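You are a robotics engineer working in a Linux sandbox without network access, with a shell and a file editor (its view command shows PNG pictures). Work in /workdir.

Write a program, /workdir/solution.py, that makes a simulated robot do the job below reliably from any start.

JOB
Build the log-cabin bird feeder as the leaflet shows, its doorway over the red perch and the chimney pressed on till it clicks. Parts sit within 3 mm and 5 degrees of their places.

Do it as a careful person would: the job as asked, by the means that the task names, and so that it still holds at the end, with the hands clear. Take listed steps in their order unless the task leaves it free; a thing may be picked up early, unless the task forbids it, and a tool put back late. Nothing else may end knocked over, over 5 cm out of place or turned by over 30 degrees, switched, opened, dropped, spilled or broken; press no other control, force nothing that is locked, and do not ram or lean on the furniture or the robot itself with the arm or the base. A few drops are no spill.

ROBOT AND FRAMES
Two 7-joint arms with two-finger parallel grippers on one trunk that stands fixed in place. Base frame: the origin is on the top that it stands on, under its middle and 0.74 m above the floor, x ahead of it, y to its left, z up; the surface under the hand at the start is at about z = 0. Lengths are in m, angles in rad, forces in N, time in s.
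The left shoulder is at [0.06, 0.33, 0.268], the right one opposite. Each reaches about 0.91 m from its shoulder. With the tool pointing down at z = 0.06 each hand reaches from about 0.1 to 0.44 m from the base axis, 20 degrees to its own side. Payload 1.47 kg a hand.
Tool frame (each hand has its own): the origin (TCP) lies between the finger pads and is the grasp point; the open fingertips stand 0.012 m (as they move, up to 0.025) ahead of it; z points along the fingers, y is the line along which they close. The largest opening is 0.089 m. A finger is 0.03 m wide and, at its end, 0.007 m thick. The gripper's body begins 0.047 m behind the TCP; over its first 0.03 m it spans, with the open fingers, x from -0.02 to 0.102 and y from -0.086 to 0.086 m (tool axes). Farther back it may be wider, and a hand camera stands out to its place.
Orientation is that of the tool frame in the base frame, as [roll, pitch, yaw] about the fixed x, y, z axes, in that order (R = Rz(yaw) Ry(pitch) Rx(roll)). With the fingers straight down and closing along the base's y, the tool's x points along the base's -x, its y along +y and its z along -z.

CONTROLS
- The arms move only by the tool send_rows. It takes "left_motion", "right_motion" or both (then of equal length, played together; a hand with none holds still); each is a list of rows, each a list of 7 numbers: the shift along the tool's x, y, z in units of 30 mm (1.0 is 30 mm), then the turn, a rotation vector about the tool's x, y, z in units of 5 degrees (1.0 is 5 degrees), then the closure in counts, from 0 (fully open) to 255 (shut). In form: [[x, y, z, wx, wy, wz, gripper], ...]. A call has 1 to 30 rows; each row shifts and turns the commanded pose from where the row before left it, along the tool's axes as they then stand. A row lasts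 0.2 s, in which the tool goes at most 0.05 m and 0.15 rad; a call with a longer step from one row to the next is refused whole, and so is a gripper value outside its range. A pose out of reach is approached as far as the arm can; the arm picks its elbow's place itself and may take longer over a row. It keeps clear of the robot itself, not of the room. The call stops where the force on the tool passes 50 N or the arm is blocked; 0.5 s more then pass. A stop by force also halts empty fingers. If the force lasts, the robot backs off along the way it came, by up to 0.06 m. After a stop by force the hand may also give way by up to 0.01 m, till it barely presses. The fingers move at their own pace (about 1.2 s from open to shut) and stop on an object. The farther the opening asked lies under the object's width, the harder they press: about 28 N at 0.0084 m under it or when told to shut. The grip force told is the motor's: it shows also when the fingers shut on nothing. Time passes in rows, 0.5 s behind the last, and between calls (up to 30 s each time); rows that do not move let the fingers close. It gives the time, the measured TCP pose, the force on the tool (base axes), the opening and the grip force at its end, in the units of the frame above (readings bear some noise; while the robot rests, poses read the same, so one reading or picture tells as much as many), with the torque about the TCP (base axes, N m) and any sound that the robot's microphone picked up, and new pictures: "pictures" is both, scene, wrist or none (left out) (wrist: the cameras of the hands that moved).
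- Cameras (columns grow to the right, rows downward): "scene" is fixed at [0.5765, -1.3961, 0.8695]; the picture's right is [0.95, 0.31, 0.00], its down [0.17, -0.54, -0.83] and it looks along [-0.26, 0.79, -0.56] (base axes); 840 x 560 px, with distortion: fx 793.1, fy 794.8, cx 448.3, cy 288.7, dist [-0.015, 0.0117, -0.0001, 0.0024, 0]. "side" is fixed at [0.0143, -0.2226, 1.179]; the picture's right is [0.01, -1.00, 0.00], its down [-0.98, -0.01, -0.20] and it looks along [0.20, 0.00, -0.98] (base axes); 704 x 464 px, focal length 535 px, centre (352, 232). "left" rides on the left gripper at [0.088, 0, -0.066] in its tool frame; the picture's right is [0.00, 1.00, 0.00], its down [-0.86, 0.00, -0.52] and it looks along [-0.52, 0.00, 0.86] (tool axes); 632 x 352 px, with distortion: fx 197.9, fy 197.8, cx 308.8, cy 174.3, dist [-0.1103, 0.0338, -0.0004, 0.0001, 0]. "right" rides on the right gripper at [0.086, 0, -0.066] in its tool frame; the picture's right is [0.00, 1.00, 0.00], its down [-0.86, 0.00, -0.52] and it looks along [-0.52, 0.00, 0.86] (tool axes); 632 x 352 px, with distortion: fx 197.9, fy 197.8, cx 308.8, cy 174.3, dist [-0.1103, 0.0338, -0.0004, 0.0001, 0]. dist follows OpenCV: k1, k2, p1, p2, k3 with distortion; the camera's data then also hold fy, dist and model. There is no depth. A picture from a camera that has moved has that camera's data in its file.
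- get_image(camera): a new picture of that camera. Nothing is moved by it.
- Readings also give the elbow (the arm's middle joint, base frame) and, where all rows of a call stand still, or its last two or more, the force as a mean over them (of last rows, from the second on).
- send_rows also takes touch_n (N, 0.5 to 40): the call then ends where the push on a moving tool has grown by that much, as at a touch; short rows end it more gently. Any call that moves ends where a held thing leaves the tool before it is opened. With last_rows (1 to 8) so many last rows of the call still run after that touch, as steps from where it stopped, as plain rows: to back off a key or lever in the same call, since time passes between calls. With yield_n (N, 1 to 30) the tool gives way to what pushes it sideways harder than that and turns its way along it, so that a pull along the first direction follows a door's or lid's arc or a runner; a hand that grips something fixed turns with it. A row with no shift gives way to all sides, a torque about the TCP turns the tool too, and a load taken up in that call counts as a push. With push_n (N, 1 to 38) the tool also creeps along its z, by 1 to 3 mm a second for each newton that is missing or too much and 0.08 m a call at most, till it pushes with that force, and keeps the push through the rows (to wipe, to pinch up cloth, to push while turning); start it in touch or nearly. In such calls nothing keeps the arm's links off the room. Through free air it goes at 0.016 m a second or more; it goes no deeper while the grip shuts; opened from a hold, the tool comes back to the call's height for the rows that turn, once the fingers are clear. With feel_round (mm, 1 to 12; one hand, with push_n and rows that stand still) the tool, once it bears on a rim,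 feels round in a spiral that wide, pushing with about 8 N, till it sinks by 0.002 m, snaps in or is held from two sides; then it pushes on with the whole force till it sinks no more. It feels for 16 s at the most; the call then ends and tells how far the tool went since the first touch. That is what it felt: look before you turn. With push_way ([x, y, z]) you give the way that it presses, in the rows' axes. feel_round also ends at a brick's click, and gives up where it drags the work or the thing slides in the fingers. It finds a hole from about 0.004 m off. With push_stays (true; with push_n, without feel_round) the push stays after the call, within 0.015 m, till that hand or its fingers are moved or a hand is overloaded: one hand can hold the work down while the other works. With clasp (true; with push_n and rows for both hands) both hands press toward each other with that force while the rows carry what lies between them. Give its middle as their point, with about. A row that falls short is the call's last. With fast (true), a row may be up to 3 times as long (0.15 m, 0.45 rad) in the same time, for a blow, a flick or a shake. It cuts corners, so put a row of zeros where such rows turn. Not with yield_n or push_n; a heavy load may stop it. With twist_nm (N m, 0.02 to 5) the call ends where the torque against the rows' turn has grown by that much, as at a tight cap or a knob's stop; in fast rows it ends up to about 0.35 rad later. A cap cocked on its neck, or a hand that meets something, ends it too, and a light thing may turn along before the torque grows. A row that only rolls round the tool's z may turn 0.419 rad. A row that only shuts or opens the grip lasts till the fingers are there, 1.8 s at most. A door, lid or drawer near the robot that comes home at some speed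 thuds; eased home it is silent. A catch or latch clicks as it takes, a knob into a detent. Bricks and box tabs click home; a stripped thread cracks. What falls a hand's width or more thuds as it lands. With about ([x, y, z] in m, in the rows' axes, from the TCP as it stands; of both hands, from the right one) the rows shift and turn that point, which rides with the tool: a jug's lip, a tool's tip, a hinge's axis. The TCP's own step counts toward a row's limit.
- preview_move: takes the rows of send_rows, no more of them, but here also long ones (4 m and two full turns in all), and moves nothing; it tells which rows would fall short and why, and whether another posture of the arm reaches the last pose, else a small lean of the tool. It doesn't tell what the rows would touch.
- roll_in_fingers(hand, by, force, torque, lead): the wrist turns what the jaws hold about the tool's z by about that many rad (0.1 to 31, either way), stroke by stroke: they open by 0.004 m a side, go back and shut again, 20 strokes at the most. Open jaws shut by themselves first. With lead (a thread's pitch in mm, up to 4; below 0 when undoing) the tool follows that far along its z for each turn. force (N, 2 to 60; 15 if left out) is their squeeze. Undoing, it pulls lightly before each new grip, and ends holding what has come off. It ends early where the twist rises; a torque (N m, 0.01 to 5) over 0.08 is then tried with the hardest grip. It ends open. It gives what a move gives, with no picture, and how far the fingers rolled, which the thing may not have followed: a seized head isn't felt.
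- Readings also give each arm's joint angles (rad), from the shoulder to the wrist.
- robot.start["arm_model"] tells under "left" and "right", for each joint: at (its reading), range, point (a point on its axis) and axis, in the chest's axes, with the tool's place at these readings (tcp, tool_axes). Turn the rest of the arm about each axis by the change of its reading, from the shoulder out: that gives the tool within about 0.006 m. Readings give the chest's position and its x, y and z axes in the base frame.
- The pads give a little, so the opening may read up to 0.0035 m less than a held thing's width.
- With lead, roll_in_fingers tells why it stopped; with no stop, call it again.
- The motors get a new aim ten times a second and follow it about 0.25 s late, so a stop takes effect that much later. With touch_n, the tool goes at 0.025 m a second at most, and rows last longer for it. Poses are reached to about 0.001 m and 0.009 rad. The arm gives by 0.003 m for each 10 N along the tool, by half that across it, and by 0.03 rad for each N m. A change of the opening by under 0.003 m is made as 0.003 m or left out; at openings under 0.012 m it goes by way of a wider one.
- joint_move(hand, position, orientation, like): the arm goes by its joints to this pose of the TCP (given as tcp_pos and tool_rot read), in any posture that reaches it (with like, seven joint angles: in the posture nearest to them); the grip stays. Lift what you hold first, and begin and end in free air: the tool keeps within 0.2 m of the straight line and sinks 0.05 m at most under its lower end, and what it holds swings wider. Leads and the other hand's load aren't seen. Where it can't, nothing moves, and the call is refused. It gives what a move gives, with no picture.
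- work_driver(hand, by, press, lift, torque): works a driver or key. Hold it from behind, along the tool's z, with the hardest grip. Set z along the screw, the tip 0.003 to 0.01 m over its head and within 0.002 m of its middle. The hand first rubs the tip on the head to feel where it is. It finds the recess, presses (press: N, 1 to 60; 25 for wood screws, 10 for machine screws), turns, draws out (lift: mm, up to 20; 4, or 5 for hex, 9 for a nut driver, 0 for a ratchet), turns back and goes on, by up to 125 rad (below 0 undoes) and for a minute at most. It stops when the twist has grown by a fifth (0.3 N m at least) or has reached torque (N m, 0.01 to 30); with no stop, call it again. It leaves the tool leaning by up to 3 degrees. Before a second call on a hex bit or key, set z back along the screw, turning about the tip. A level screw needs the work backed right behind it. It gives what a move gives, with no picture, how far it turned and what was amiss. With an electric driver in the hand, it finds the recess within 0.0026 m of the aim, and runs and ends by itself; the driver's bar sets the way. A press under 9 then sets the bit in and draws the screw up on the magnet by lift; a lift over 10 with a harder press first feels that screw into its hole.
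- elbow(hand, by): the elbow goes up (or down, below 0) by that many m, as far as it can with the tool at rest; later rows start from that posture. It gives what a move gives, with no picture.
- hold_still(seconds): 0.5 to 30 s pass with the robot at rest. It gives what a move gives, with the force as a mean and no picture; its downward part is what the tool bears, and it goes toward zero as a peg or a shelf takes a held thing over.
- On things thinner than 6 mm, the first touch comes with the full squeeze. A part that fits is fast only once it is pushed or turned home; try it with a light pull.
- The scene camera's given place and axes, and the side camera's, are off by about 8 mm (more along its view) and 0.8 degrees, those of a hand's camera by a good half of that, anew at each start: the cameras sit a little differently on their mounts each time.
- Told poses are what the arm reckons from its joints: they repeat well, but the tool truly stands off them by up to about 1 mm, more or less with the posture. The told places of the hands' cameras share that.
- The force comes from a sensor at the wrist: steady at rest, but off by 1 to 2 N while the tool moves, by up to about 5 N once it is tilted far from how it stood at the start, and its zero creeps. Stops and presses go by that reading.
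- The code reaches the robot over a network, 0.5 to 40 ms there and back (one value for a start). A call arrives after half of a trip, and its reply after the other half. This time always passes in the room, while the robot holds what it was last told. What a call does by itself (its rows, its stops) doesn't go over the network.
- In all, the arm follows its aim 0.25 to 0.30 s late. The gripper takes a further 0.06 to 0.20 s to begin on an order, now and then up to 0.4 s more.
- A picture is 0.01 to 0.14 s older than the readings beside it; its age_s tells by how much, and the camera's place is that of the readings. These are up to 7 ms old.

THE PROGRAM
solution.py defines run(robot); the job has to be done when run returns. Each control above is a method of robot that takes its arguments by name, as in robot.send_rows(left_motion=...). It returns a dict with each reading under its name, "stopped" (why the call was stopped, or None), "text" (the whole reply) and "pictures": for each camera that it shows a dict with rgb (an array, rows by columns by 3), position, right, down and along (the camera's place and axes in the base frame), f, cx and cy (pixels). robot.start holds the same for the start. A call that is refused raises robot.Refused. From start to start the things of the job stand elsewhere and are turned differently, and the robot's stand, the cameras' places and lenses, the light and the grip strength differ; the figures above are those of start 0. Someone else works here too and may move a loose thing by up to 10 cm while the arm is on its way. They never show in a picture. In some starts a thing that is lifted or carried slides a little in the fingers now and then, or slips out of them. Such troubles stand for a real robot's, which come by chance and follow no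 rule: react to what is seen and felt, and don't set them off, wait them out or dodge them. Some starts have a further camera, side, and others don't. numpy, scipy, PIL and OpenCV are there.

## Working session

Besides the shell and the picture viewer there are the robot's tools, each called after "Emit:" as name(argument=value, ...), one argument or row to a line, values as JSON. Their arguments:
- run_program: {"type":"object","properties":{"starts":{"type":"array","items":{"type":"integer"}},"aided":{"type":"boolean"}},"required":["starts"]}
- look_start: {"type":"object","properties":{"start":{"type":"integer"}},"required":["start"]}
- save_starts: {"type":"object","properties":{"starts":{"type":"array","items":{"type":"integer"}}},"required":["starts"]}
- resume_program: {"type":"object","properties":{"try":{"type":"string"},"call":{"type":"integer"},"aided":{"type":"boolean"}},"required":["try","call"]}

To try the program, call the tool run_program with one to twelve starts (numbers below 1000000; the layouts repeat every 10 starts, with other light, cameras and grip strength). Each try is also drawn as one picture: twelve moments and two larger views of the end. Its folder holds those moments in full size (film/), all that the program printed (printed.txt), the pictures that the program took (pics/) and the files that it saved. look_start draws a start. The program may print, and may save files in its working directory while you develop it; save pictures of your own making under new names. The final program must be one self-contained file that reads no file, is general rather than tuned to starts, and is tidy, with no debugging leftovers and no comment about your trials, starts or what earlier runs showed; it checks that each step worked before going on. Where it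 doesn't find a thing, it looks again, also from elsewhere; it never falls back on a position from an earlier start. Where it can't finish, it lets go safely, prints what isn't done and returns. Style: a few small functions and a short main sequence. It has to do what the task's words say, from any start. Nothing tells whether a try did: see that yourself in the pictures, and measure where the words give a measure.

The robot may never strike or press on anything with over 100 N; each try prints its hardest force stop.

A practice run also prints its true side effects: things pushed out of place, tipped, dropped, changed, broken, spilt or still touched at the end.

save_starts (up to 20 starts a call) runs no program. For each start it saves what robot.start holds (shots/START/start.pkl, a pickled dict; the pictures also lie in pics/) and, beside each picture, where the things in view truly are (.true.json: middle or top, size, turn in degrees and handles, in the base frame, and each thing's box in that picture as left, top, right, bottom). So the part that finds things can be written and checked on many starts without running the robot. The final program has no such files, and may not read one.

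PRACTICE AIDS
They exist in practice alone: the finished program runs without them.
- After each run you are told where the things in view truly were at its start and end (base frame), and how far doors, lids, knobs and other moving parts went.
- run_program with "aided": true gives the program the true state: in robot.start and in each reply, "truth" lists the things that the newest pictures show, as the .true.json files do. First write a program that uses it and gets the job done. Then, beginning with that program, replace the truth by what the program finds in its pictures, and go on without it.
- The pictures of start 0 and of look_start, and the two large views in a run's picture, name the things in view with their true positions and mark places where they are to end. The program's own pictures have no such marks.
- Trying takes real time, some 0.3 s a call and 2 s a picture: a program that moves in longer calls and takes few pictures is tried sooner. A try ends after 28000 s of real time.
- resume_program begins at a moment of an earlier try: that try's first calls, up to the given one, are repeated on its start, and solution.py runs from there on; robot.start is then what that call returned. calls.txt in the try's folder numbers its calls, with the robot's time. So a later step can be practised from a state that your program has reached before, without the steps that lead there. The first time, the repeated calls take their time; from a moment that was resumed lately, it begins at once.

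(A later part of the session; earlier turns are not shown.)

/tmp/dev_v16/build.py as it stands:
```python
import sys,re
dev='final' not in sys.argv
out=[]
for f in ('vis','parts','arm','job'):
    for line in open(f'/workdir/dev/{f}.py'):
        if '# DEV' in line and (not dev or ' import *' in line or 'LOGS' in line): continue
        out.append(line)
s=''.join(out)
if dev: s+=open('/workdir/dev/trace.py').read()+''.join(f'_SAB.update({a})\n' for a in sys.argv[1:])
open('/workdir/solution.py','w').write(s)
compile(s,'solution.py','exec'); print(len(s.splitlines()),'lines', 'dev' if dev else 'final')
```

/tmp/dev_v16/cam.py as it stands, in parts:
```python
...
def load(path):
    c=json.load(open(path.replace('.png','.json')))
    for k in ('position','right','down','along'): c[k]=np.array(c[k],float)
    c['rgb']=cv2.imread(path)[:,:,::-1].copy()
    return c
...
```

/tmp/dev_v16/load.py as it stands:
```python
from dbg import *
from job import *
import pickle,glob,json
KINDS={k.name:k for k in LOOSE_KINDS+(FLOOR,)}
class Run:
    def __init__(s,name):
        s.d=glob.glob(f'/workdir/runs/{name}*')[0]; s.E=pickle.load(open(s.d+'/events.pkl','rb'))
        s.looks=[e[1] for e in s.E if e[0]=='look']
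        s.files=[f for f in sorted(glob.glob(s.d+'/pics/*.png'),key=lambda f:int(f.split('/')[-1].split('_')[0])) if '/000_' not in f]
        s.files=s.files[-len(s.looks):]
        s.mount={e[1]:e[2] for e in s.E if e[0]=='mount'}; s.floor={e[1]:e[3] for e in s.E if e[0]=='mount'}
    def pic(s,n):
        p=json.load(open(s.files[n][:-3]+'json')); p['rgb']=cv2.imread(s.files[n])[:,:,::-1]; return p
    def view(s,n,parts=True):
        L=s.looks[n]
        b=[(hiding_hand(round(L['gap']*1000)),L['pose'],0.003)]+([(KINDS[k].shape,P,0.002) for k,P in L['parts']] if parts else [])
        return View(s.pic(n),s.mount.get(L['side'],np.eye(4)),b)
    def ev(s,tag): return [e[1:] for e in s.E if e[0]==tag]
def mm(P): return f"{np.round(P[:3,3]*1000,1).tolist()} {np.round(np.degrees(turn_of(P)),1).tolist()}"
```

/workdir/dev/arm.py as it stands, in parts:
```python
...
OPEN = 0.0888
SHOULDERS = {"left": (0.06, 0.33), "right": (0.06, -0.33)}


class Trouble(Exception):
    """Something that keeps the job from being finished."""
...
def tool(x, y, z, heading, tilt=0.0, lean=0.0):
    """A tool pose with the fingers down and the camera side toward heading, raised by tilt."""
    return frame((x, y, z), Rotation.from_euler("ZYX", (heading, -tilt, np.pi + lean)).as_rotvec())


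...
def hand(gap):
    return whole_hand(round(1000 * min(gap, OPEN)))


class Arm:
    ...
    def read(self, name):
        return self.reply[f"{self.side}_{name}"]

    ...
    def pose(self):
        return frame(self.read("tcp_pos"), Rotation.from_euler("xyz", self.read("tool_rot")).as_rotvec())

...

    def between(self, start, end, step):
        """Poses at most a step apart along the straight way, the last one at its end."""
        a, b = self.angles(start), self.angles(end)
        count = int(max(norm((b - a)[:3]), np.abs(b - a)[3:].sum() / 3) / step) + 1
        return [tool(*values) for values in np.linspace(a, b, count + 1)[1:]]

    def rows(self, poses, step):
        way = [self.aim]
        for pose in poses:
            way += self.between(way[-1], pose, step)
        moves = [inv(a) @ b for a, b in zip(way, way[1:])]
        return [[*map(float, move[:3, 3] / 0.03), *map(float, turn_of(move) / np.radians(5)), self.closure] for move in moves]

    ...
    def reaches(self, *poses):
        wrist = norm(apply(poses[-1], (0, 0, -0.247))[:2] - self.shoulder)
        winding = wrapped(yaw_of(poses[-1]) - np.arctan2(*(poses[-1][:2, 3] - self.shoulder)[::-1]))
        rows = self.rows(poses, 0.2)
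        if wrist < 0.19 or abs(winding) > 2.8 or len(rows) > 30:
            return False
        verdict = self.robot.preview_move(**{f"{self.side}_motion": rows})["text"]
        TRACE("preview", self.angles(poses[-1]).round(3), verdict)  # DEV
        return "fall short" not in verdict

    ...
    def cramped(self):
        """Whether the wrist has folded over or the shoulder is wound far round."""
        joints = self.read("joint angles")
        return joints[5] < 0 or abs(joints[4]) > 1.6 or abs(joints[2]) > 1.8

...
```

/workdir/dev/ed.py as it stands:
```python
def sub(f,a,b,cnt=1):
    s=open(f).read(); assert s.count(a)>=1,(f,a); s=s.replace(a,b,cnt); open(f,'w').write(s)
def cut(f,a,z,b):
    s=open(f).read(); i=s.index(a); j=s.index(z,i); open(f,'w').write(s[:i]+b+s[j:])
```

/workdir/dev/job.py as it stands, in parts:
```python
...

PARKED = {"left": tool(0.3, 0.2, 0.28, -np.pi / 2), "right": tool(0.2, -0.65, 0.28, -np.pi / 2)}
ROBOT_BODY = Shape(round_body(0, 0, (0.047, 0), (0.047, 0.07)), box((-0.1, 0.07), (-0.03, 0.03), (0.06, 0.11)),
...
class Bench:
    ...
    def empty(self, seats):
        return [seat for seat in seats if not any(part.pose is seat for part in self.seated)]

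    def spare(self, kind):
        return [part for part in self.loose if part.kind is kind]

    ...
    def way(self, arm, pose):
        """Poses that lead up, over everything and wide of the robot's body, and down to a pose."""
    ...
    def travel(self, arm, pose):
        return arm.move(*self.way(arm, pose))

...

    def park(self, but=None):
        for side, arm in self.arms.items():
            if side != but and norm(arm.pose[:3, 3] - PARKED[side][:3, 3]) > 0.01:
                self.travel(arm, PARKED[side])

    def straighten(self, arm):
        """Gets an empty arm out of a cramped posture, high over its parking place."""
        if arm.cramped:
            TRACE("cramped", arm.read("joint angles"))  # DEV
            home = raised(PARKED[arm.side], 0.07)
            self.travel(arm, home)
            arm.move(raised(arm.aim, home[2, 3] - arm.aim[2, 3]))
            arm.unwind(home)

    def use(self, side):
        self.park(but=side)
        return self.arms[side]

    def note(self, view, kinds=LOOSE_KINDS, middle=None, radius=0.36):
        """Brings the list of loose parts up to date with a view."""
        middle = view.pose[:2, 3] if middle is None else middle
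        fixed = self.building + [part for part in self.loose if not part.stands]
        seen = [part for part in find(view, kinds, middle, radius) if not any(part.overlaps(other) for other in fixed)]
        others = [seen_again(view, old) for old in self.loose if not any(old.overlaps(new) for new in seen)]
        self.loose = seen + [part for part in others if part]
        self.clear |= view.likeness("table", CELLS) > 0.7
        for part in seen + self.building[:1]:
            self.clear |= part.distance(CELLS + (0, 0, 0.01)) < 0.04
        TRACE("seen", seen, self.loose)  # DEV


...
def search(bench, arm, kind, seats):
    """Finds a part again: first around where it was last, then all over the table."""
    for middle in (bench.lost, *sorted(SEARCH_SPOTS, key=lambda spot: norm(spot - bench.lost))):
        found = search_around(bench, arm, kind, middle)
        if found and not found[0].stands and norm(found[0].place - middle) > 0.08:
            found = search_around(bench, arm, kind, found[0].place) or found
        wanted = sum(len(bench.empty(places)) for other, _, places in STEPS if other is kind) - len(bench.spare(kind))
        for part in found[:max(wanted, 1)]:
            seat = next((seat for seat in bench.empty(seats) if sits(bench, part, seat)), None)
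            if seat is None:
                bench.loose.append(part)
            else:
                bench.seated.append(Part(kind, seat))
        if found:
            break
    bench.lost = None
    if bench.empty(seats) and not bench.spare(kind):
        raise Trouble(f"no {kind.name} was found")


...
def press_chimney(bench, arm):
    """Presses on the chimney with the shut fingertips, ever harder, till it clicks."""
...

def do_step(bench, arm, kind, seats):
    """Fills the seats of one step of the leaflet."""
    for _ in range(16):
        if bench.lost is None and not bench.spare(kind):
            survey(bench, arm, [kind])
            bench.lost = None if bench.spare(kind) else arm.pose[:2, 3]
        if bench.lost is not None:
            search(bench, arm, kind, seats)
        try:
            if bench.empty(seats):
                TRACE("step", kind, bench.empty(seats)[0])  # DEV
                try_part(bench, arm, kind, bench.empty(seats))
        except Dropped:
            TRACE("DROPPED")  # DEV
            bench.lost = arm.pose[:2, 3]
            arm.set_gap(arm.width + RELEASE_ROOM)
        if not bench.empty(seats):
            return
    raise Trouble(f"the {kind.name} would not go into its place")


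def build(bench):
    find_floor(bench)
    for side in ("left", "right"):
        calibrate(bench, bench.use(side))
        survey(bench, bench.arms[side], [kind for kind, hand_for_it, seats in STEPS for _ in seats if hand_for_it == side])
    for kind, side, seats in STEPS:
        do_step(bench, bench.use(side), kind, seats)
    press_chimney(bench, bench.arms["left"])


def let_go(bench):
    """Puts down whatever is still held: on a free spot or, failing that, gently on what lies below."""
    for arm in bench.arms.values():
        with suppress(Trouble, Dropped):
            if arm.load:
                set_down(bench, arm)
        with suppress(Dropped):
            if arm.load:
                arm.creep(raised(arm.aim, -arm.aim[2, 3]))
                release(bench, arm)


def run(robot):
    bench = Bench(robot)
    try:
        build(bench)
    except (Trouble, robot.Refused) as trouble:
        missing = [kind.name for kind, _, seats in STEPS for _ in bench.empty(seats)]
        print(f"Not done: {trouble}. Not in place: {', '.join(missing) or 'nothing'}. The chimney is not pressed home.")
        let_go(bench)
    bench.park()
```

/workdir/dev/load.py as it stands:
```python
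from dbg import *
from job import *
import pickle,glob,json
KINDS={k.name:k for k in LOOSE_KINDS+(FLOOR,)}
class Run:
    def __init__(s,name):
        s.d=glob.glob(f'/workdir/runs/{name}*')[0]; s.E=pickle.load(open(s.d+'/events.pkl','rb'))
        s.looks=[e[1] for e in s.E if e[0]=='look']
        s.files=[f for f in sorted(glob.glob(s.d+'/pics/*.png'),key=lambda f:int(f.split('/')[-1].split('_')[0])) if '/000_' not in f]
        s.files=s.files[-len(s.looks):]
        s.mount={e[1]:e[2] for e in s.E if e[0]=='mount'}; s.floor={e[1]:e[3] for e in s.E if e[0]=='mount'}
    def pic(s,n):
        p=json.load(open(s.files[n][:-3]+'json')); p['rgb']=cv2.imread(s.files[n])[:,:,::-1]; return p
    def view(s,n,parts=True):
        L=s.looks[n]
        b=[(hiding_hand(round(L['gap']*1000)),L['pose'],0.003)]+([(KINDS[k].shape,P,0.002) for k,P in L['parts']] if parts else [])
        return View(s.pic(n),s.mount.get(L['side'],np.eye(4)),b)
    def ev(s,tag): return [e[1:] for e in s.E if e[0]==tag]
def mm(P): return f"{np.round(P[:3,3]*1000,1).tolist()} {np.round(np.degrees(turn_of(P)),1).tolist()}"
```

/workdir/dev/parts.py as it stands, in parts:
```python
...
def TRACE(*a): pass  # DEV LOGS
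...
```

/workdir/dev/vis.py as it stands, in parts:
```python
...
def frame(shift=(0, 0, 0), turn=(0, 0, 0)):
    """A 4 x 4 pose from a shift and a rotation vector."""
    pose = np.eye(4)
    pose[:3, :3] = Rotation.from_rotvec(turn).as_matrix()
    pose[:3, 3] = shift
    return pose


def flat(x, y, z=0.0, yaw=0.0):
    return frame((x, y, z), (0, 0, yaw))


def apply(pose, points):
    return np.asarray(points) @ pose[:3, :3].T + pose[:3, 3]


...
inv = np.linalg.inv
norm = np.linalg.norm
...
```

```bash
cd /workdir/dev; cat parts.py
```

```text
from vis import *  # DEV


# ---------------------------------------------------------------- the kit
# A part's frame lies under its middle, with x along its length.
# The floor's frame lies on the table between the pegs, with x away from the perch.

PLATE_TOP, COURSE, PEG_TOP = 0.016, 0.02, 0.135
PEG_X, PEG_Y = 0.05, 0.07
GABLE_APEX, RIDGE_TOP, STUD_TOP, CHIMNEY_TOP = 0.0698, 0.0796, 0.0943, 0.04


@dataclass(eq=False)
class Kind:
    name: str
    shape: Shape
    patches: list            # (points, tint, weight): where it shows which colours from above, and where it must not
    period: float            # the turn about the upright after which it looks the same; 0 if round
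    tints: tuple = ()        # all its colours
    width: float = 0.0       # between the fingers
    grasps: tuple = ()       # of the standing part: (shift along it, height of the TCP, tilt), the best first
    core: float = 0.0        # the height in it at which it is pinched when it doesn't stand
    flips: bool = False      # whether it is the same upside down

    def tipped(self, pose):
        """The angle by which it is off upright in a pose."""
        return np.arccos(np.clip(abs(pose[2, 2]) if self.flips else pose[2, 2], -1, 1))


@dataclass(eq=False)
class Part:
    kind: Kind
    pose: np.ndarray

    @property
    def points(self):
        return apply(self.pose, self.kind.shape.points)

    @property
    def place(self):
        return self.pose[:2, 3]

    @property
    def stands(self):
        """Whether it stands upright on the table."""
        return self.kind.tipped(self.pose) < 0.2 and abs(self.pose[2, 3]) < 0.004

    def distance(self, points):
        return self.kind.shape.distance(apply(inv(self.pose), points))

    def overlaps(self, other):
        return other.distance(np.vstack([self.points, apply(self.pose, (0, 0, self.kind.core))])).min() < -0.003


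def spread(limit, count):
    return np.linspace(-limit, limit, count)


def disc(x, radius, z):
    return round_body(x, 0, (radius, z - 0.0002), (radius, z + 0.0002))


def rim(radius, z):
    return round_body(0, 0, (radius, z))


def any_tilt(height):
    return tuple((0, height, tilt) for tilt in (0, -0.25, 0.25, -0.5, 0.5))


def log_kind(name, half, hole, tint, grasps):
    section = [(side * y, z) for side in (-1, 1) for y, z in ((0.0072, 0), (0.012, 0.005), (0.012, 0.015), (0.0072, COURSE))]
    shape = Shape(prism(section, (-half, half)), *(disc(x, 0.0045, z) for x in (-hole, hole) for z in (0, COURSE)))
    top = box([*spread(hole - 0.012, 8), -half + 0.005, half - 0.005], (-0.005, 0.005), [COURSE])
    sides = box(spread(half, 6), (-0.02, 0.02), [0.01])
    ends = box((-half - 0.01, half + 0.01), spread(0.005, 3), [0.01])
    patches = [(top, tint, 1), (np.vstack([sides, ends]), tint, -1)]
    return Kind(name, shape, patches, np.pi, (tint,), 0.024, grasps, core=0.01, flips=True)


def block_kind():
    shape = Shape(round_body(0, 0, (0.0134, 0), (0.0134, COURSE)), disc(0, 0.0049, 0), disc(0, 0.0049, COURSE))
    patches = [(rim(0.01, COURSE), "red", 1), (rim(0.027, 0.01), "red", -1)]
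    return Kind("door block", shape, patches, 0, ("red",), 0.027, any_tilt(0.034), core=0.01, flips=True)


def cup_kind():
    shape = Shape(round_body(0, 0, (0.0245, 0), (0.0238, 0.04)))
    patches = [(np.vstack([rim(0.008, 0.04), rim(0.019, 0.04)]), "seeds", 1), (rim(0.034, 0.04), "seeds", -0.7)]
    return Kind("seed cup", shape, patches, 0, ("metal",), 0.05, any_tilt(0.034), core=0.02)


def chimney_kind():
    top = CHIMNEY_TOP
    shape = Shape(round_body(0, 0, (0.0138, 0), (0.0138, 0.0343)), round_body(0, 0, (0.0171, 0.0343), (0.0171, top)),
                  disc(0, 0.0098, top))
    patches = [(rim(0.0135, top), "white", 1), (rim(0.003, top), "white", -0.7), (rim(0.03, 0.03), "white", -0.7)]
    return Kind("chimney", shape, patches, 0, ("red", "brown", "white"), 0.033, any_tilt(0.038), core=0.02)


def gable_kind():
    outline = ((-0.0744, 0), (0.0744, 0), (-0.0744, 0.0206), (0.0744, 0.0206), (0, GABLE_APEX))
    shape = Shape(np.array([(x, y, z) for x, z in outline for y in (-0.0098, 0.0098)]))
    top = np.array([(x, y, GABLE_APEX - 0.003 - 0.65 * abs(x)) for x in spread(0.069, 9) for y in (-0.006, 0.006)])
    foot = box(spread(0.069, 5), (-0.006, 0.006), [0.003])
    ends = box((-0.088, 0.088), spread(0.006, 3), [0.015])
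    patches = [(np.vstack([top, foot]), "red", 1), (ends, "red", -0.5)]
    return Kind("gable", shape, patches, np.pi, ("red",), 0.02, ((0, 0.066, 0),), core=0.045)


def roof_kind():
    length = (-0.1045, 0.1045)
    panels = [prism([(side * 0.0918, 0.0075), (side * 0.0875, 0), (0, 0.068), (0, 0.06)], length) for side in (-1, 1)]
    shape = Shape(*panels, box(length, (-0.0154, 0.0154), (0.055, RIDGE_TOP)), round_body(0, 0, (0.004, RIDGE_TOP), (0.004, STUD_TOP)))
    tiles = np.array([(x, y, 0.068 - 0.66 * abs(y)) for x in spread(0.095, 5) for y in (-0.08, -0.045, 0.045, 0.08)])
    ridge = box(spread(0.098, 8), (-0.008, 0.008), [RIDGE_TOP])
    patches = [(tiles, "green", 0.6), (ridge, "brown", 0.4), (ridge, "green", -0.5)]
    return Kind("roof", shape, patches, np.pi, ("green", "brown"), 0.032, ((0, 0.089, 0),), core=0.071)


def floor_kind():
    pegs = [round_body(x, y, (0.0041, 0.0145), (0.0041, 0.1255), (0.0024, 0.1344))
            for x in (-PEG_X, PEG_X) for y in (-PEG_Y, PEG_Y)]
    shape = Shape(box((-0.1, 0.074), (-0.1092, 0.1092), (0, 0.0143)), box((-0.0992, -0.0896), (-0.1097, 0.1097), (0.0143, 0.0251)),
                  *pegs, round_body(0, 0, (0.0314, 0.0143), (0.0314, 0.0207)), disc(0, 0.027, 0.0207), spacing=0.006)
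    plate = box((-0.075, -0.04, 0.04, 0.068), spread(0.103, 5), [PLATE_TOP])
    perch = box([-0.095], spread(0.103, 9), [0.025])
    return Kind("floor", shape, [(plate, "beige", 0.5), (perch, "red", 0.5)], 2 * np.pi)


FLOOR, BLOCK, CUP, CHIMNEY, GABLE, ROOF = floor_kind(), block_kind(), cup_kind(), chimney_kind(), gable_kind(), roof_kind()
LONG_LOG = log_kind("long log", 0.095, PEG_Y, "orange", ((0.038, 0.03, 0.2), (0, 0.028, 0), (0.03, 0.033, -0.4)))
SHORT_LOG = log_kind("short log", 0.075, PEG_X, "brown",
                     ((0, 0.028, 0), (0.005, 0.031, -0.2), (0.01, 0.033, -0.4), (0.04, 0.033, -0.4)))
LOOSE_KINDS = (CUP, LONG_LOG, SHORT_LOG, BLOCK, GABLE, ROOF, CHIMNEY)


def turned_alike(kind, pose):
    """The poses in which a part stands just the same."""
    return [pose @ flat(0, 0, 0, yaw) for yaw in np.arange(0, 2 * np.pi - 0.01, kind.period or np.pi / 8)]


# ---------------------------------------------------------------- finding parts that stand on the table

SURE, GONE = 1.45, 1.0  # ratings


def sliding(shift, turn):
    """Spreads for a fit that keeps a thing level."""
    return shift, shift, 0, 0, 0, turn


def colour_scores(view, kind, places):
    """How well the picture's colours suit the part standing at each place (x, y, yaw)."""
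    x, y, yaw = np.asarray(places).T[..., None]
    total = 0
    for points, tint, weight in kind.patches:
        u, v, z = points.T
        world = np.stack([x + u * np.cos(yaw) - v * np.sin(yaw), y + u * np.sin(yaw) + v * np.cos(yaw), z + 0 * x], -1)
        total = total + weight * view.likeness(tint, world).mean(1)
    return total


def rated(view, kind, guess):
    """The standing part as fitted near a guess, after a rating up to 2 of how well its edges and colours agree."""
    part = Part(kind, fit([view], kind.shape, guess, sliding(0.01, 0.1 * bool(kind.period))))
    colour = colour_scores(view, kind, [(*part.place, yaw_of(part.pose))])[0]
    LOGS.append((kind.name, part.pose, support([view], kind.shape, part.pose)[0], colour))  # DEV
    return support([view], kind.shape, part.pose)[0] + colour + 0.1 * (kind is CUP), part


def candidates(view, kind, middle, radius):
    """The places within a radius where the colours suit the part, the best first."""
    points, tint, _ = kind.patches[0]
    large = kind in (FLOOR, ROOF)
    steps = np.arange(-radius, radius, 0.008 if large else 0.004)
    spots = box(middle[0] + steps, middle[1] + steps, [0])
    spots = spots[(spots[:, 0] > -0.03) & (spots[:, 0] < 0.7) & (spots[:, 1] > -0.9) & (spots[:, 1] < 0.42)]
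    probe = rim(norm(points[:, :2], axis=1).min(), points[:, 2].max())
    spots = spots[view.likeness(tint, spots[:, None] + probe[::2]).mean(1) > 0.25]
    places = box(np.arange(len(spots)), [0], np.arange(0, kind.period + 1e-3, 0.07)).reshape(-1, 3)
    places[:, :2] = spots[places[:, 0].astype(int), :2]
    scores = np.concatenate([colour_scores(view, kind, chunk) for chunk in np.array_split(places, len(places) // 20000 + 1)])
    while len(scores) and scores.max() > 0.5:
        best = places[scores.argmax()]
        yield flat(best[0], best[1], 0, best[2])
        scores[norm(places[:, :2] - best[:2], axis=1) < (0.1 if large else 0.018)] = 0


def best_apart(ratings):
    """Of (rating, part) pairs, the parts that overlap no better one, the best first."""
    kept = []
    for _, part in sorted(ratings, key=lambda entry: -entry[0]):
        if not any(part.overlaps(other) for other in kept):
            kept.append(part)
    return kept


def in_view(view, part):
    return view.shows(part.points).mean() > 0.75


def find(view, kinds, middle, radius):
    """The parts of those kinds that stand on the table around a place and are in full view."""
    ratings = [rated(view, kind, guess) for kind in kinds for guess in islice(candidates(view, kind, middle, radius), 12)]
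    return best_apart((rating, part) for rating, part in ratings if rating > SURE and in_view(view, part))


def seen_again(view, part):
    """A known part as it stands now: None if it is gone, and as it was if the view can't tell."""
    if norm(part.place - view.pose[:2, 3]) > 0.2 or not part.stands or not in_view(view, part):
        return part
    rating, now = rated(view, part.kind, part.pose)
    return now if rating > SURE else part if rating > GONE else None


# ---------------------------------------------------------------- finding parts that have fallen

VOXEL, VOXELS = 0.005, (80, 80, 50)


def colour_volume(views, kind, known, corner, over_table):
    """How well each voxel suits the part's colours, where the part could rest; known parts count against."""
    spots = corner + VOXEL * np.indices(VOXELS).reshape(3, -1).T
    likes = np.array([view.likeness(kind.tints, spots) for view in views])
    hopeful = np.flatnonzero((likes.sum(0) > 1.2) & over_table(spots))
    shown = np.array([view.shows(spots[hopeful]) for view in views])
    nearest = np.min([part.distance(spots[hopeful]) for part in known], axis=0)
    upheld = np.minimum(nearest, spots[hopeful, 2]) < min(0.1, 1.2 * np.ptp(kind.shape.points, axis=0).max())
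    volume = np.zeros(len(spots))
    volume[hopeful] = np.where(nearest < 0.002, -0.5, upheld * ((likes[:, hopeful] * shown).sum(0) / (shown.sum(0) + 0.3)) ** 2)
    return gaussian_filter(volume.reshape(VOXELS), 0.5)


def fallen_guesses(kind, volume, corner, count=3000):
    """Poses, turned any way, in which the part best fills the voxels of its colour; the best first."""
    def filled(places, turns):
        points = places[:, None] + body @ turns.inv().as_matrix()
        return map_coordinates(volume, np.moveaxis(points - corner, -1, 0) / VOXEL, order=1, cval=-0.5).mean(1), points

    centre, random = kind.shape.points.mean(0), np.random.default_rng(0)
    body = random.permutation(kind.shape.points - 0.002 * (kind.shape.face_a + kind.shape.face_b) - centre)[:60]
    odds = volume.ravel().clip(0.001) ** 3
    places = corner + VOXEL * np.transpose(np.unravel_index(random.choice(odds.size, count, p=odds / odds.sum()), VOXELS))
    turns = random.normal(size=(count, 4))
    scores = np.full(count, -1.0)
    for size in np.geomspace(1, 0.05, 70):
        new_places = places + size * random.normal(0, 0.015, (count, 3))
        new_turns = Rotation.from_rotvec(size * random.normal(0, 0.4, (count, 3))) * Rotation.from_quat(turns)
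        new_scores, _ = filled(new_places, new_turns)
        better = new_scores > scores
        places[better], turns[better], scores[better] = new_places[better], new_turns.as_quat()[better], new_scores[better]
    _, points = filled(places, Rotation.from_quat(turns))
    while scores.max() > 0.1:
        best = scores.argmax()
        yield frame(places[best], Rotation.from_quat(turns[best]).as_rotvec()) @ frame(-centre)
        scores[norm(places - places[best], axis=1) < 0.03] *= 0.97
        scores[norm(points - points[best], axis=2).max(1) < 0.012] = 0


def top_score(views, part):
    """How well the part's top has its colour, in the views that show it."""
    points, tint, _ = part.kind.patches[0]
    likes = [0.5]
    for view in views:
        hidden = part.kind.shape.hides(apply(inv(part.pose), view.pose[:3, 3]), points + (0, 0, 0.004), 0)
        world = apply(part.pose, points)
        likes.extend(view.likeness(tint, world)[view.shows(world) & ~hidden])
    return np.mean(likes)


def contrast(views, part):
    """How much more the part's colours show just inside its outline than just outside."""
    shape, gains = part.kind.shape, [0]
    for view in views:
        eye = apply(inv(part.pose), view.pose[:3, 3])
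        chosen = shape.visible_edges(eye)
        outward = np.cross(shape.along[chosen], eye - shape.points[chosen])
        outward *= 0.004 / norm(outward, axis=1)[:, None]
        for step in (outward, -outward):
            outer, inner = shape.points[chosen] + step, shape.points[chosen] - step
            beyond = ~shape.hides(eye, eye + 2 * (outer - eye), 0) & view.shows(apply(part.pose, outer))
            inside, outside = (view.likeness(part.kind.tints, apply(part.pose, points[beyond])) for points in (inner, outer))
            gains.extend(inside - outside)
    return np.mean(gains)


def fit_freely(views, kind, guess):
    """The part fitted near a guess in any attitude; if it proves to stand on the table, exactly upright."""
    pose = fit(views, kind.shape, guess, (0.005,) * 3 + (0.3,) * 3, axes=guess @ flat(0, 0, kind.core))
    part = Part(kind, pose @ frame((0, 0, COURSE), (np.pi, 0, 0)) if kind.flips and pose[2, 2] < 0 else pose)
    if part.stands:
        part.pose = fit(views, kind.shape, flat(*part.place, 0, yaw_of(part.pose)), sliding(0.005, 0.05))
    return part


def rests(part, known):
    """Whether a part lies on the table or on known parts, and in none of them."""
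    lowest = part.points[:, 2].min()
    touches = lowest < 0.005 or any(other.distance(part.points).min() < 0.005 for other in known)
    return touches and lowest > -0.004 and not any(part.overlaps(other) for other in known)


def find_fallen(views, kind, known, middle, over_table):
    """The parts of a kind, other than known ones, that stand or lie around a place in any way."""
    def ratings(guesses, least):
        for part in (fit_freely(views, kind, guess) for guess in guesses):
            share, count = support(views, kind.shape, part.pose)
            if count > 40 and rests(part, known) and over_table(part.points).all():
                rating = share + 0.3 * contrast(views, part)
                LOGS.append((part, rating, share, count, top_score(views, part)))  # DEV
                if rating > least:
                    yield rating + 0.2 * top_score(views, part), part

    corner, core = np.append(middle - VOXEL * VOXELS[0] / 2, 0), flat(0, 0, kind.core)
    guesses = [guess for view in views for guess in islice(candidates(view, kind, middle, 0.2), 8) if rests(Part(kind, guess), known)]
    guesses += islice(fallen_guesses(kind, colour_volume(views, kind, known, corner, over_table), corner), 40)
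    changes = [core @ frame(turn=(roll, 0, 0)) @ inv(core) for roll in np.arange(1, 8) * np.pi / 4]
    changes += [flat(shift, 0) for shift in spread(0.024, 7)]
    for least in (0.4, 0.4, 0.74):
        found = best_apart(ratings(guesses, least))
        guesses = [part.pose @ change for part in found[:3] for change in changes]
    return found
LOGS = []  # DEV
def TRACE(*a): pass  # DEV LOGS
def SABOTAGE(*a): pass  # DEV LOGS
```

```bash
cd /workdir/dev; cat ed.py; cat g.sh; cat lg.sh; python3 - <<'E'
import pickle,glob,re,numpy as np
from load import *
L=[]
for d in sorted(glob.glob('../runs/01[5-9]*')+glob.glob('../runs/02*')):
    try: ev=pickle.load(open(d+'/events.pkl','rb'))
    except Exception as e: continue
    for e in ev:
        if e[0]=='text':
            for side in ('left','right'):
                g=lambda k:eval(re.search(side+'_'+k+r': (.*)',e[1]).group(1))
                try: q=g('joint angles')
                except: continue
                P=frame(g('tcp_pos'),Rotation.from_euler('xyz',g('tool_rot')).as_rotvec())
                x,y,z=apply(inv(P),(*SHOULDERS[side],0.268))
                L.append((np.hypot(np.hypot(x,y)-0.076,z+0.247),q[3]))
L=np.array(L)
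for lo in np.arange(-0.1,1.6,0.1):
    m=(L[:,1]>=lo)&(L[:,1]<lo+0.1)
    if m.any(): print(round(lo,1),m.sum(),L[m,0].min().round(4),L[m,0].max().round(4))
E
```

```text
def sub(f,a,b,cnt=1):
    s=open(f).read(); assert s.count(a)>=1,(f,a); s=s.replace(a,b,cnt); open(f,'w').write(s)
def cut(f,a,z,b):
    s=open(f).read(); i=s.index(a); j=s.index(z,i); open(f,'w').write(s[:i]+b+s[j:])
#!/bin/bash
grep -E "^step|DROPPED|search|found|setdown|grip|miss|firm|truth|roll|MOVED|cramped|UNWIND|NOGRIP|Error|error|SABOT|touch_n.: (15|20)" /workdir/runs/$1*/log.txt | cut -c1-${W:-170}
#!/bin/bash
# lg.sh run first-step [last-step] : compact log
awk -v a=$2 -v b=${3:-99} '/^step/{n++} n>=a && n<=b' /workdir/runs/$1*/log.txt | grep -v '^  [0-9].* off [^T]*$' | grep -v "^  [0-9.]* [lr] n1  p.* gap [0-9.]* 0\.[0-9]  $" | sed -E 's/ T\[[^]]*\]//; s/stopped in //; s/\((left|right) hand\): //; s/\.0([],])/\1/g; s/, /,/g; s/\[-?0,-?0,-?0\]//g' | awk '/look#/{printf "%s", $1; next} {print}' | cut -c1-${W:-200}
-0.1 20 0.6298 0.6334
0.2 1 0.6476 0.6476
0.3 5 0.6484 0.6488
0.4 5 0.6484 0.6491
0.5 6 0.6473 0.648
0.7 10 0.5038 0.638
0.8 51 0.6267 0.636
0.9 35 0.6163 0.6275
1.0 59 0.6101 0.6184
1.1 52 0.4674 0.6087
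1.2 208 0.5809 0.5976
1.3 56 0.4431 0.5838
1.4 98 0.5509 0.5667
1.5 102 0.4095 0.5531
```

```bash
cd /workdir/dev; cp -r /workdir/dev /tmp/dev_v21; python3 - <<'E'
from ed import *
sub('arm.py','''SHOULDERS = {"left": (0.06, 0.33), "right": (0.06, -0.33)}
''','''SHOULDERS, SHOULDER_HEIGHT = {"left": (0.06, 0.33), "right": (0.06, -0.33)}, 0.268
OTHER_SIDE = {"left": "right", "right": "left"}
LONGEST = 0.641  # from the shoulder to the wrist; farther out the elbow may fold the wrong way
''')
sub('arm.py','''    def between(self, start, end, step):''','''    def stretch(self, pose):
        """How far the wrist is from the shoulder with the tool in that pose."""
        x, y, z = apply(inv(pose), (*self.shoulder, SHOULDER_HEIGHT))
        return np.hypot(np.hypot(x, y) - 0.076, z + 0.247)

    def eased(self, pose):
        """The pose, drawn toward the shoulder as far as it takes to keep the elbow bent."""
        inward = self.shoulder - pose[:2, 3]
        poses = (flat(*share * inward) @ pose for share in np.arange(0, 1, 0.002))
        return next((near for near in poses if self.stretch(near) <= LONGEST), pose)

    def between(self, start, end, step):''')
sub('arm.py','''        moves = [inv(a) @ b for a, b in zip(way, way[1:])]
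''','''        way[1:] = map(self.eased, way[1:])
        moves = [inv(a) @ b for a, b in zip(way, way[1:])]
''')
sub('arm.py','''        if wrist < 0.19 or abs(winding) > 2.8 or len(rows) > 30:
''','''        if wrist < 0.19 or max(map(self.stretch, poses[-2:])) > LONGEST or abs(winding) > 2.8 or len(rows) > 30:
''')
sub('arm.py','''        """Whether the wrist has folded over or the shoulder is wound far round."""
        joints = self.read("joint angles")
        return joints[5] < 0 or''','''        """Whether the elbow or the wrist has folded over, or the arm is wound far round."""
        joints = self.read("joint angles")
        return joints[3] < 0.4 or joints[5] < 0 or''')
sub('job.py','tool(0.2, -0.65, 0.28, -np.pi / 2)}','tool(0.12, -0.7, 0.28, -np.pi / 2)}')
cut('job.py','    def park(self, but=None):','    def straighten','')
cut('job.py','    def use(self, side):','    def note','''    def park(self, arm):
        """Takes an arm out of the other one's way; tells whether it is there."""
        for _ in range(3):
            if norm(arm.pose[:3, 3] - PARKED[arm.side][:3, 3]) < 0.03 or self.travel(arm, PARKED[arm.side]):
                return True
            self.straighten(arm)
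        return False

    def use(self, side):
        if not self.park(self.arms[OTHER_SIDE[side]]):
            raise Trouble(f"the {OTHER_SIDE[side]} arm can't be moved out of the way")
        return self.arms[side]

''')
sub('job.py','''    bench.lost = None
    if bench.empty(seats) and not bench.spare(kind):
        raise Trouble(f"no {kind.name} was found")
''','''    if bench.empty(seats) and not bench.spare(kind) and not found:
        raise Trouble(f"no {kind.name} was found")
    bench.lost = None
''')
sub('job.py','''def do_step(bench, arm, kind, seats):
    """Fills the seats of one step of the leaflet."""
''','''def fill(bench, arm, kind, seats):
    """Fills the seats of one step of the leaflet with one hand."""
''')
sub('job.py','''        do_step(bench, bench.use(side), kind, seats)
    press_chimney(bench, bench.arms["left"])
''','''        try:
            fill(bench, bench.use(side), kind, seats)
        except Trouble:
            TRACE("OTHER ARM")  # DEV
            let_go(bench)
            fill(bench, bench.use(OTHER_SIDE[side]), kind, seats)
    press_chimney(bench, bench.use("left"))
''')
sub('job.py','''    bench.park()
''','''    for arm in bench.arms.values():
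        bench.park(arm)
''')
sub('job.py','''            if bench.empty(seats):
                TRACE''','''            if bench.empty(seats) and bench.spare(kind):
                TRACE''')
sub('g.sh','cramped|','cramped|OTHER|')
E
cd ..; python3 dev/build.py "p=1,kinds=['gable'],most=1,lean=1,rows=(2,3)"
```

```text
1528 lines dev
```

Emit:
run_program(
  starts=[8],
)

```text
start 8: the program ran to its end; ended at 551 s after 318 calls; force stops 0; side effects: none; picture: runs/022_start8/film.png
truly, at the start (base frame, m): long log middle [0.308, -0.097, 0.01], turned -2.0 degrees; long log middle [0.292, -0.047, 0.01], turned 3.0 degrees; long log middle [0.268, 0.015, 0.01], turned -1.0 degrees; long log middle [0.28, 0.063, 0.01], turned -1.0 degrees; long log middle [0.333, 0.12, 0.01], turned -6.0 degrees; short log middle [0.162, -0.416, 0.01], turned -103.0 degrees; short log middle [0.238, -0.479, 0.01], turned -84.0 degrees; short log middle [0.096, -0.603, 0.01], turned -122.0 degrees; short log middle [0.2, -0.677, 0.01], turned -84.0 degrees; door block middle [0.164, 0.2, 0.01], turned -110.0 degrees; feeder gable middle [0.418, -0.656, 0.035], turned -95.0 degrees; door block middle [0.263, 0.211, 0.01], turned -82.0 degrees; feeder gable middle [0.41, -0.719, 0.035], turned -79.0 degrees; seed cup middle [0.325, 0.202, 0.02], turned -92.0 degrees; feeder roof middle [0.376, -0.516, 0.047], turned -88.0 degrees; feeder chimney middle [0.493, 0.19, 0.02], turned 171.0 degrees
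truly, at the end (base frame, m): long log middle [0.257, -0.26, 0.026], turned -90.0 degrees; long log middle [0.357, -0.261, 0.026], turned -90.0 degrees; long log middle [0.356, -0.26, 0.066], turned -90.0 degrees; long log middle [0.256, -0.26, 0.106], turned -90.0 degrees; long log middle [0.356, -0.261, 0.106], turned -90.0 degrees; short log middle [0.306, -0.329, 0.086], turned 0.0 degrees; short log middle [0.305, -0.189, 0.046], turned 0.0 degrees; short log middle [0.305, -0.33, 0.046], turned -180.0 degrees; short log middle [0.307, -0.19, 0.086], turned 0.0 degrees; door block middle [0.256, -0.19, 0.066], turned -98.0 degrees; feeder gable middle [0.472, -0.669, 0.01], turned 84.0 degrees; door block middle [0.256, -0.33, 0.066], turned -90.0 degrees; feeder gable middle [0.41, -0.724, 0.035], turned -83.0 degrees; seed cup middle [0.307, -0.26, 0.036], turned -70.0 degrees; feeder roof middle [0.376, -0.516, 0.047], turned -88.0 degrees; feeder chimney middle [0.493, 0.19, 0.02], turned 171.0 degrees
Not done: the gable lies where it can't be picked up. Not in place: gable, gable, roof, chimney. The chimney is not pressed home.
cpu 90 looks 74
```

```bash
cd /workdir; dev/g.sh 022 | tail -30; dev/lg.sh 022 13 | tail -60
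```

```text
step door block [-50.0, -70.0, 56.0] [0.0, 0.0, 0.0]
 grip door block(264,211,0,0) [ 0.264  0.211  0.034 -0.393  0.    -0.   ] 0.0270
step door block [-50.0, 70.0, 56.0] [0.0, 0.0, 0.0]
 grip door block(164,200,0,0) [ 0.164  0.2    0.034 -0.393 -0.25  -0.   ] 0.0270
 NOGRIP 
 search door block [0.164, 0.2] views 4
 found door block [190.0, 123.3, 0.0] [0.0, 0.0, -6.6] 0.0000 [0.8633 278]
step door block [-50.0, 70.0, 56.0] [0.0, 0.0, 0.0]
 grip door block(190,123,0,0) [ 0.19   0.123  0.034 -0.507  0.    -0.   ] 0.0270
step long log [50.0, 0.0, 56.0] [0.0, 0.0, 90.0]
 grip long log(268,15,0,-1) [ 0.306  0.014  0.03  -0.022  0.2    0.   ] 0.0240
step short log [0.0, 70.0, 76.0] [0.0, 0.0, 0.0]
 grip short log(200,-677,0,96) [ 0.2   -0.677  0.028 -1.465  0.    -0.   ] 0.0240
step short log [0.0, -70.0, 76.0] [0.0, 0.0, 0.0]
 grip short log(161,-416,0,75) [ 0.159 -0.426  0.033 -1.827 -0.4   -0.   ] 0.0240
step long log [-50.0, 0.0, 96.0] [0.0, 0.0, 90.0]
 grip long log(280,63,0,-1) [ 0.318  0.062  0.03  -0.015  0.2    0.   ] 0.0240
step long log [50.0, 0.0, 96.0] [0.0, 0.0, 90.0]
 grip long log(333,120,0,174) [ 0.371  0.116  0.03  -0.111  0.2    0.   ] 0.0240
step gable [0.0, 70.0, 116.0] [0.0, 0.0, 0.0]
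 grip gable(418,-657,0,174) [ 0.418 -0.657  0.066 -0.096  0.    -0.   ] 0.0200
  486.2 r n8 SABOTAGE p[0.4169, -0.6698, 0.1695, -0.098, 0.002, 0.4576] F[0.1, -0.4, 0.3] T[-0.02, -0.01, 0.03] gap 0.0499 0.0  
 DROPPED 
 search gable [0.417, -0.67] views 4
 found gable [473.5, -634.5, 9.4] [-1.8, -127.9, 125.9] 1.5863 [0.9364 503]
step gable [0.0, 70.0, 116.0] [0.0, 0.0, 0.0]
 OTHER ARM 
step gable [0.0, 70.0, 116.0] [0.0, 0.0, 0.0]
 cramped [-1.4990 1.1030 2.4310 2.4540 -0.6300 1.6510 -0.3600]
  549.2 l n0 UNWIND [-0.054, -0.759, 0.346, 2.279, 0.237, 1.588, -1.363] p[0.3001, 0.1994, 0.35, -1.569, 0.002, 0.0016] F[-0.6, 0.5, 0.5] T[-0.06, -0.07, 0.0] gap 0.0331 
step long log [50,0,96] [0,0,90]
 grasp long log(333,119,0,174) [ 0.371  0.115  0.03  -0.105  0.2    0.   ]
look#64  seen [long log(333,120,0,174) chimney(493,190,0,0)] n=5
 grip long log(333,120,0,174) [ 0.371  0.116  0.03  -0.111  0.2    0.   ] 0.0240
  453.7 l n1  p[0.3716,0.1156,0.0296,-0.113,0.2,-0.0016] F[-0.7,0.3,0.3] gap 0.0246 28.4  
look#65 near long log [0.1,-0.1,0] [0,0,-0.3] [0.8043 46] [332.9,119.8,0] [0,0,173.3]
look#66 wide long log [0.1,0.6,1] [0.2,0.1,0.1] [0.8876 89]
 hold long log [0.3,0.5,-0] [0,0.2,0.1] [0.8864 88] [355.3,-261.1,154.5] [-0.1,0.3,89.6]
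 floor [0.6,-0.7,0] [0,0,-0.2] [0.7546 0]
  462.2 l n10 {'touch_n': 4} p[0.3569,-0.3004,0.1573,-1.574,0.192,0.0006] F[-0.8,0.4,0.1] gap 0.0246 28.1 row 5 TOUCH' 
  464.6 l n8 {'touch_n': 6} p[0.3563,-0.3001,0.1255,-1.58,0.193,0.0004] F[-1.1,0.3,0.8] gap 0.0246 28.5 row 8 TOUCH' 
 seated [0.6,0.6,0.1] [-0.1,-0.2,-0.1]
look#67 check long log [-0.1,0.1,0] [0,0,0.3] [0.8595 121]
 floor [-0.1,0,0] [0,0,0.3] [0.7140 0]
step gable [0,70,116] 
 grasp gable(418,-656,0,175) [ 0.418 -0.656  0.066 -0.092  0.    -0.   ]
look#68  seen [gable(418,-657,0,174) gable(411,-719,0,11) roof(375,-516,0,91)] n=4
 grip gable(418,-657,0,174) [ 0.418 -0.657  0.066 -0.096  0.    -0.   ] 0.0200
  483.3 r n1  p[0.4183,-0.6565,0.0648,-0.098,-0.003,-0.0004] F[-0.4,-0.5,1.2] gap 0.0199 27.9  
look#69 near gable [0.1,-0.3,0] [0,0,-0.2] [0.8889 63] [417.8,-656.2,0] [0,0,174.3]
  486.2 r n8 SABOTAGE p[0.4169,-0.6698,0.1695,-0.098,0.002,0.4576] F[0.1,-0.4,0.3] gap 0.0499 0.0  
 DROPPED 
  493.9 r n30  p[0.3723,-0.673,0.2446,-2.779,0.005,0.0486] F[0.3,-0.3,-0.1] gap 0.0281 0.2  
look#70look#71look#72look#73  seen [roof(376,-515,0,91)] n=3
  seen [] n=3
  seen [roof(376,-515,0,92)] n=3
  seen [] n=3
 search gable [0.417,-0.67] views 4
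 found gable [473.5,-634.5,9.4] [-1.8,-127.9,125.9] 1.5863 [0.9364 503]
step gable [0,70,116] 
 OTHER ARM 
step gable [0,70,116] 
 cramped [-1.4990 1.1030 2.4310 2.4540 -0.6300 1.6510 -0.3600]
  549.2 l n0 UNWIND [-0.054,-0.759,0.346,2.279,0.237,1.588,-1.363] p[0.3001,0.1994,0.35,-1.569,0.002,0.0016] F[-0.6,0.5,0.5] gap 0.0331 0.0  
```

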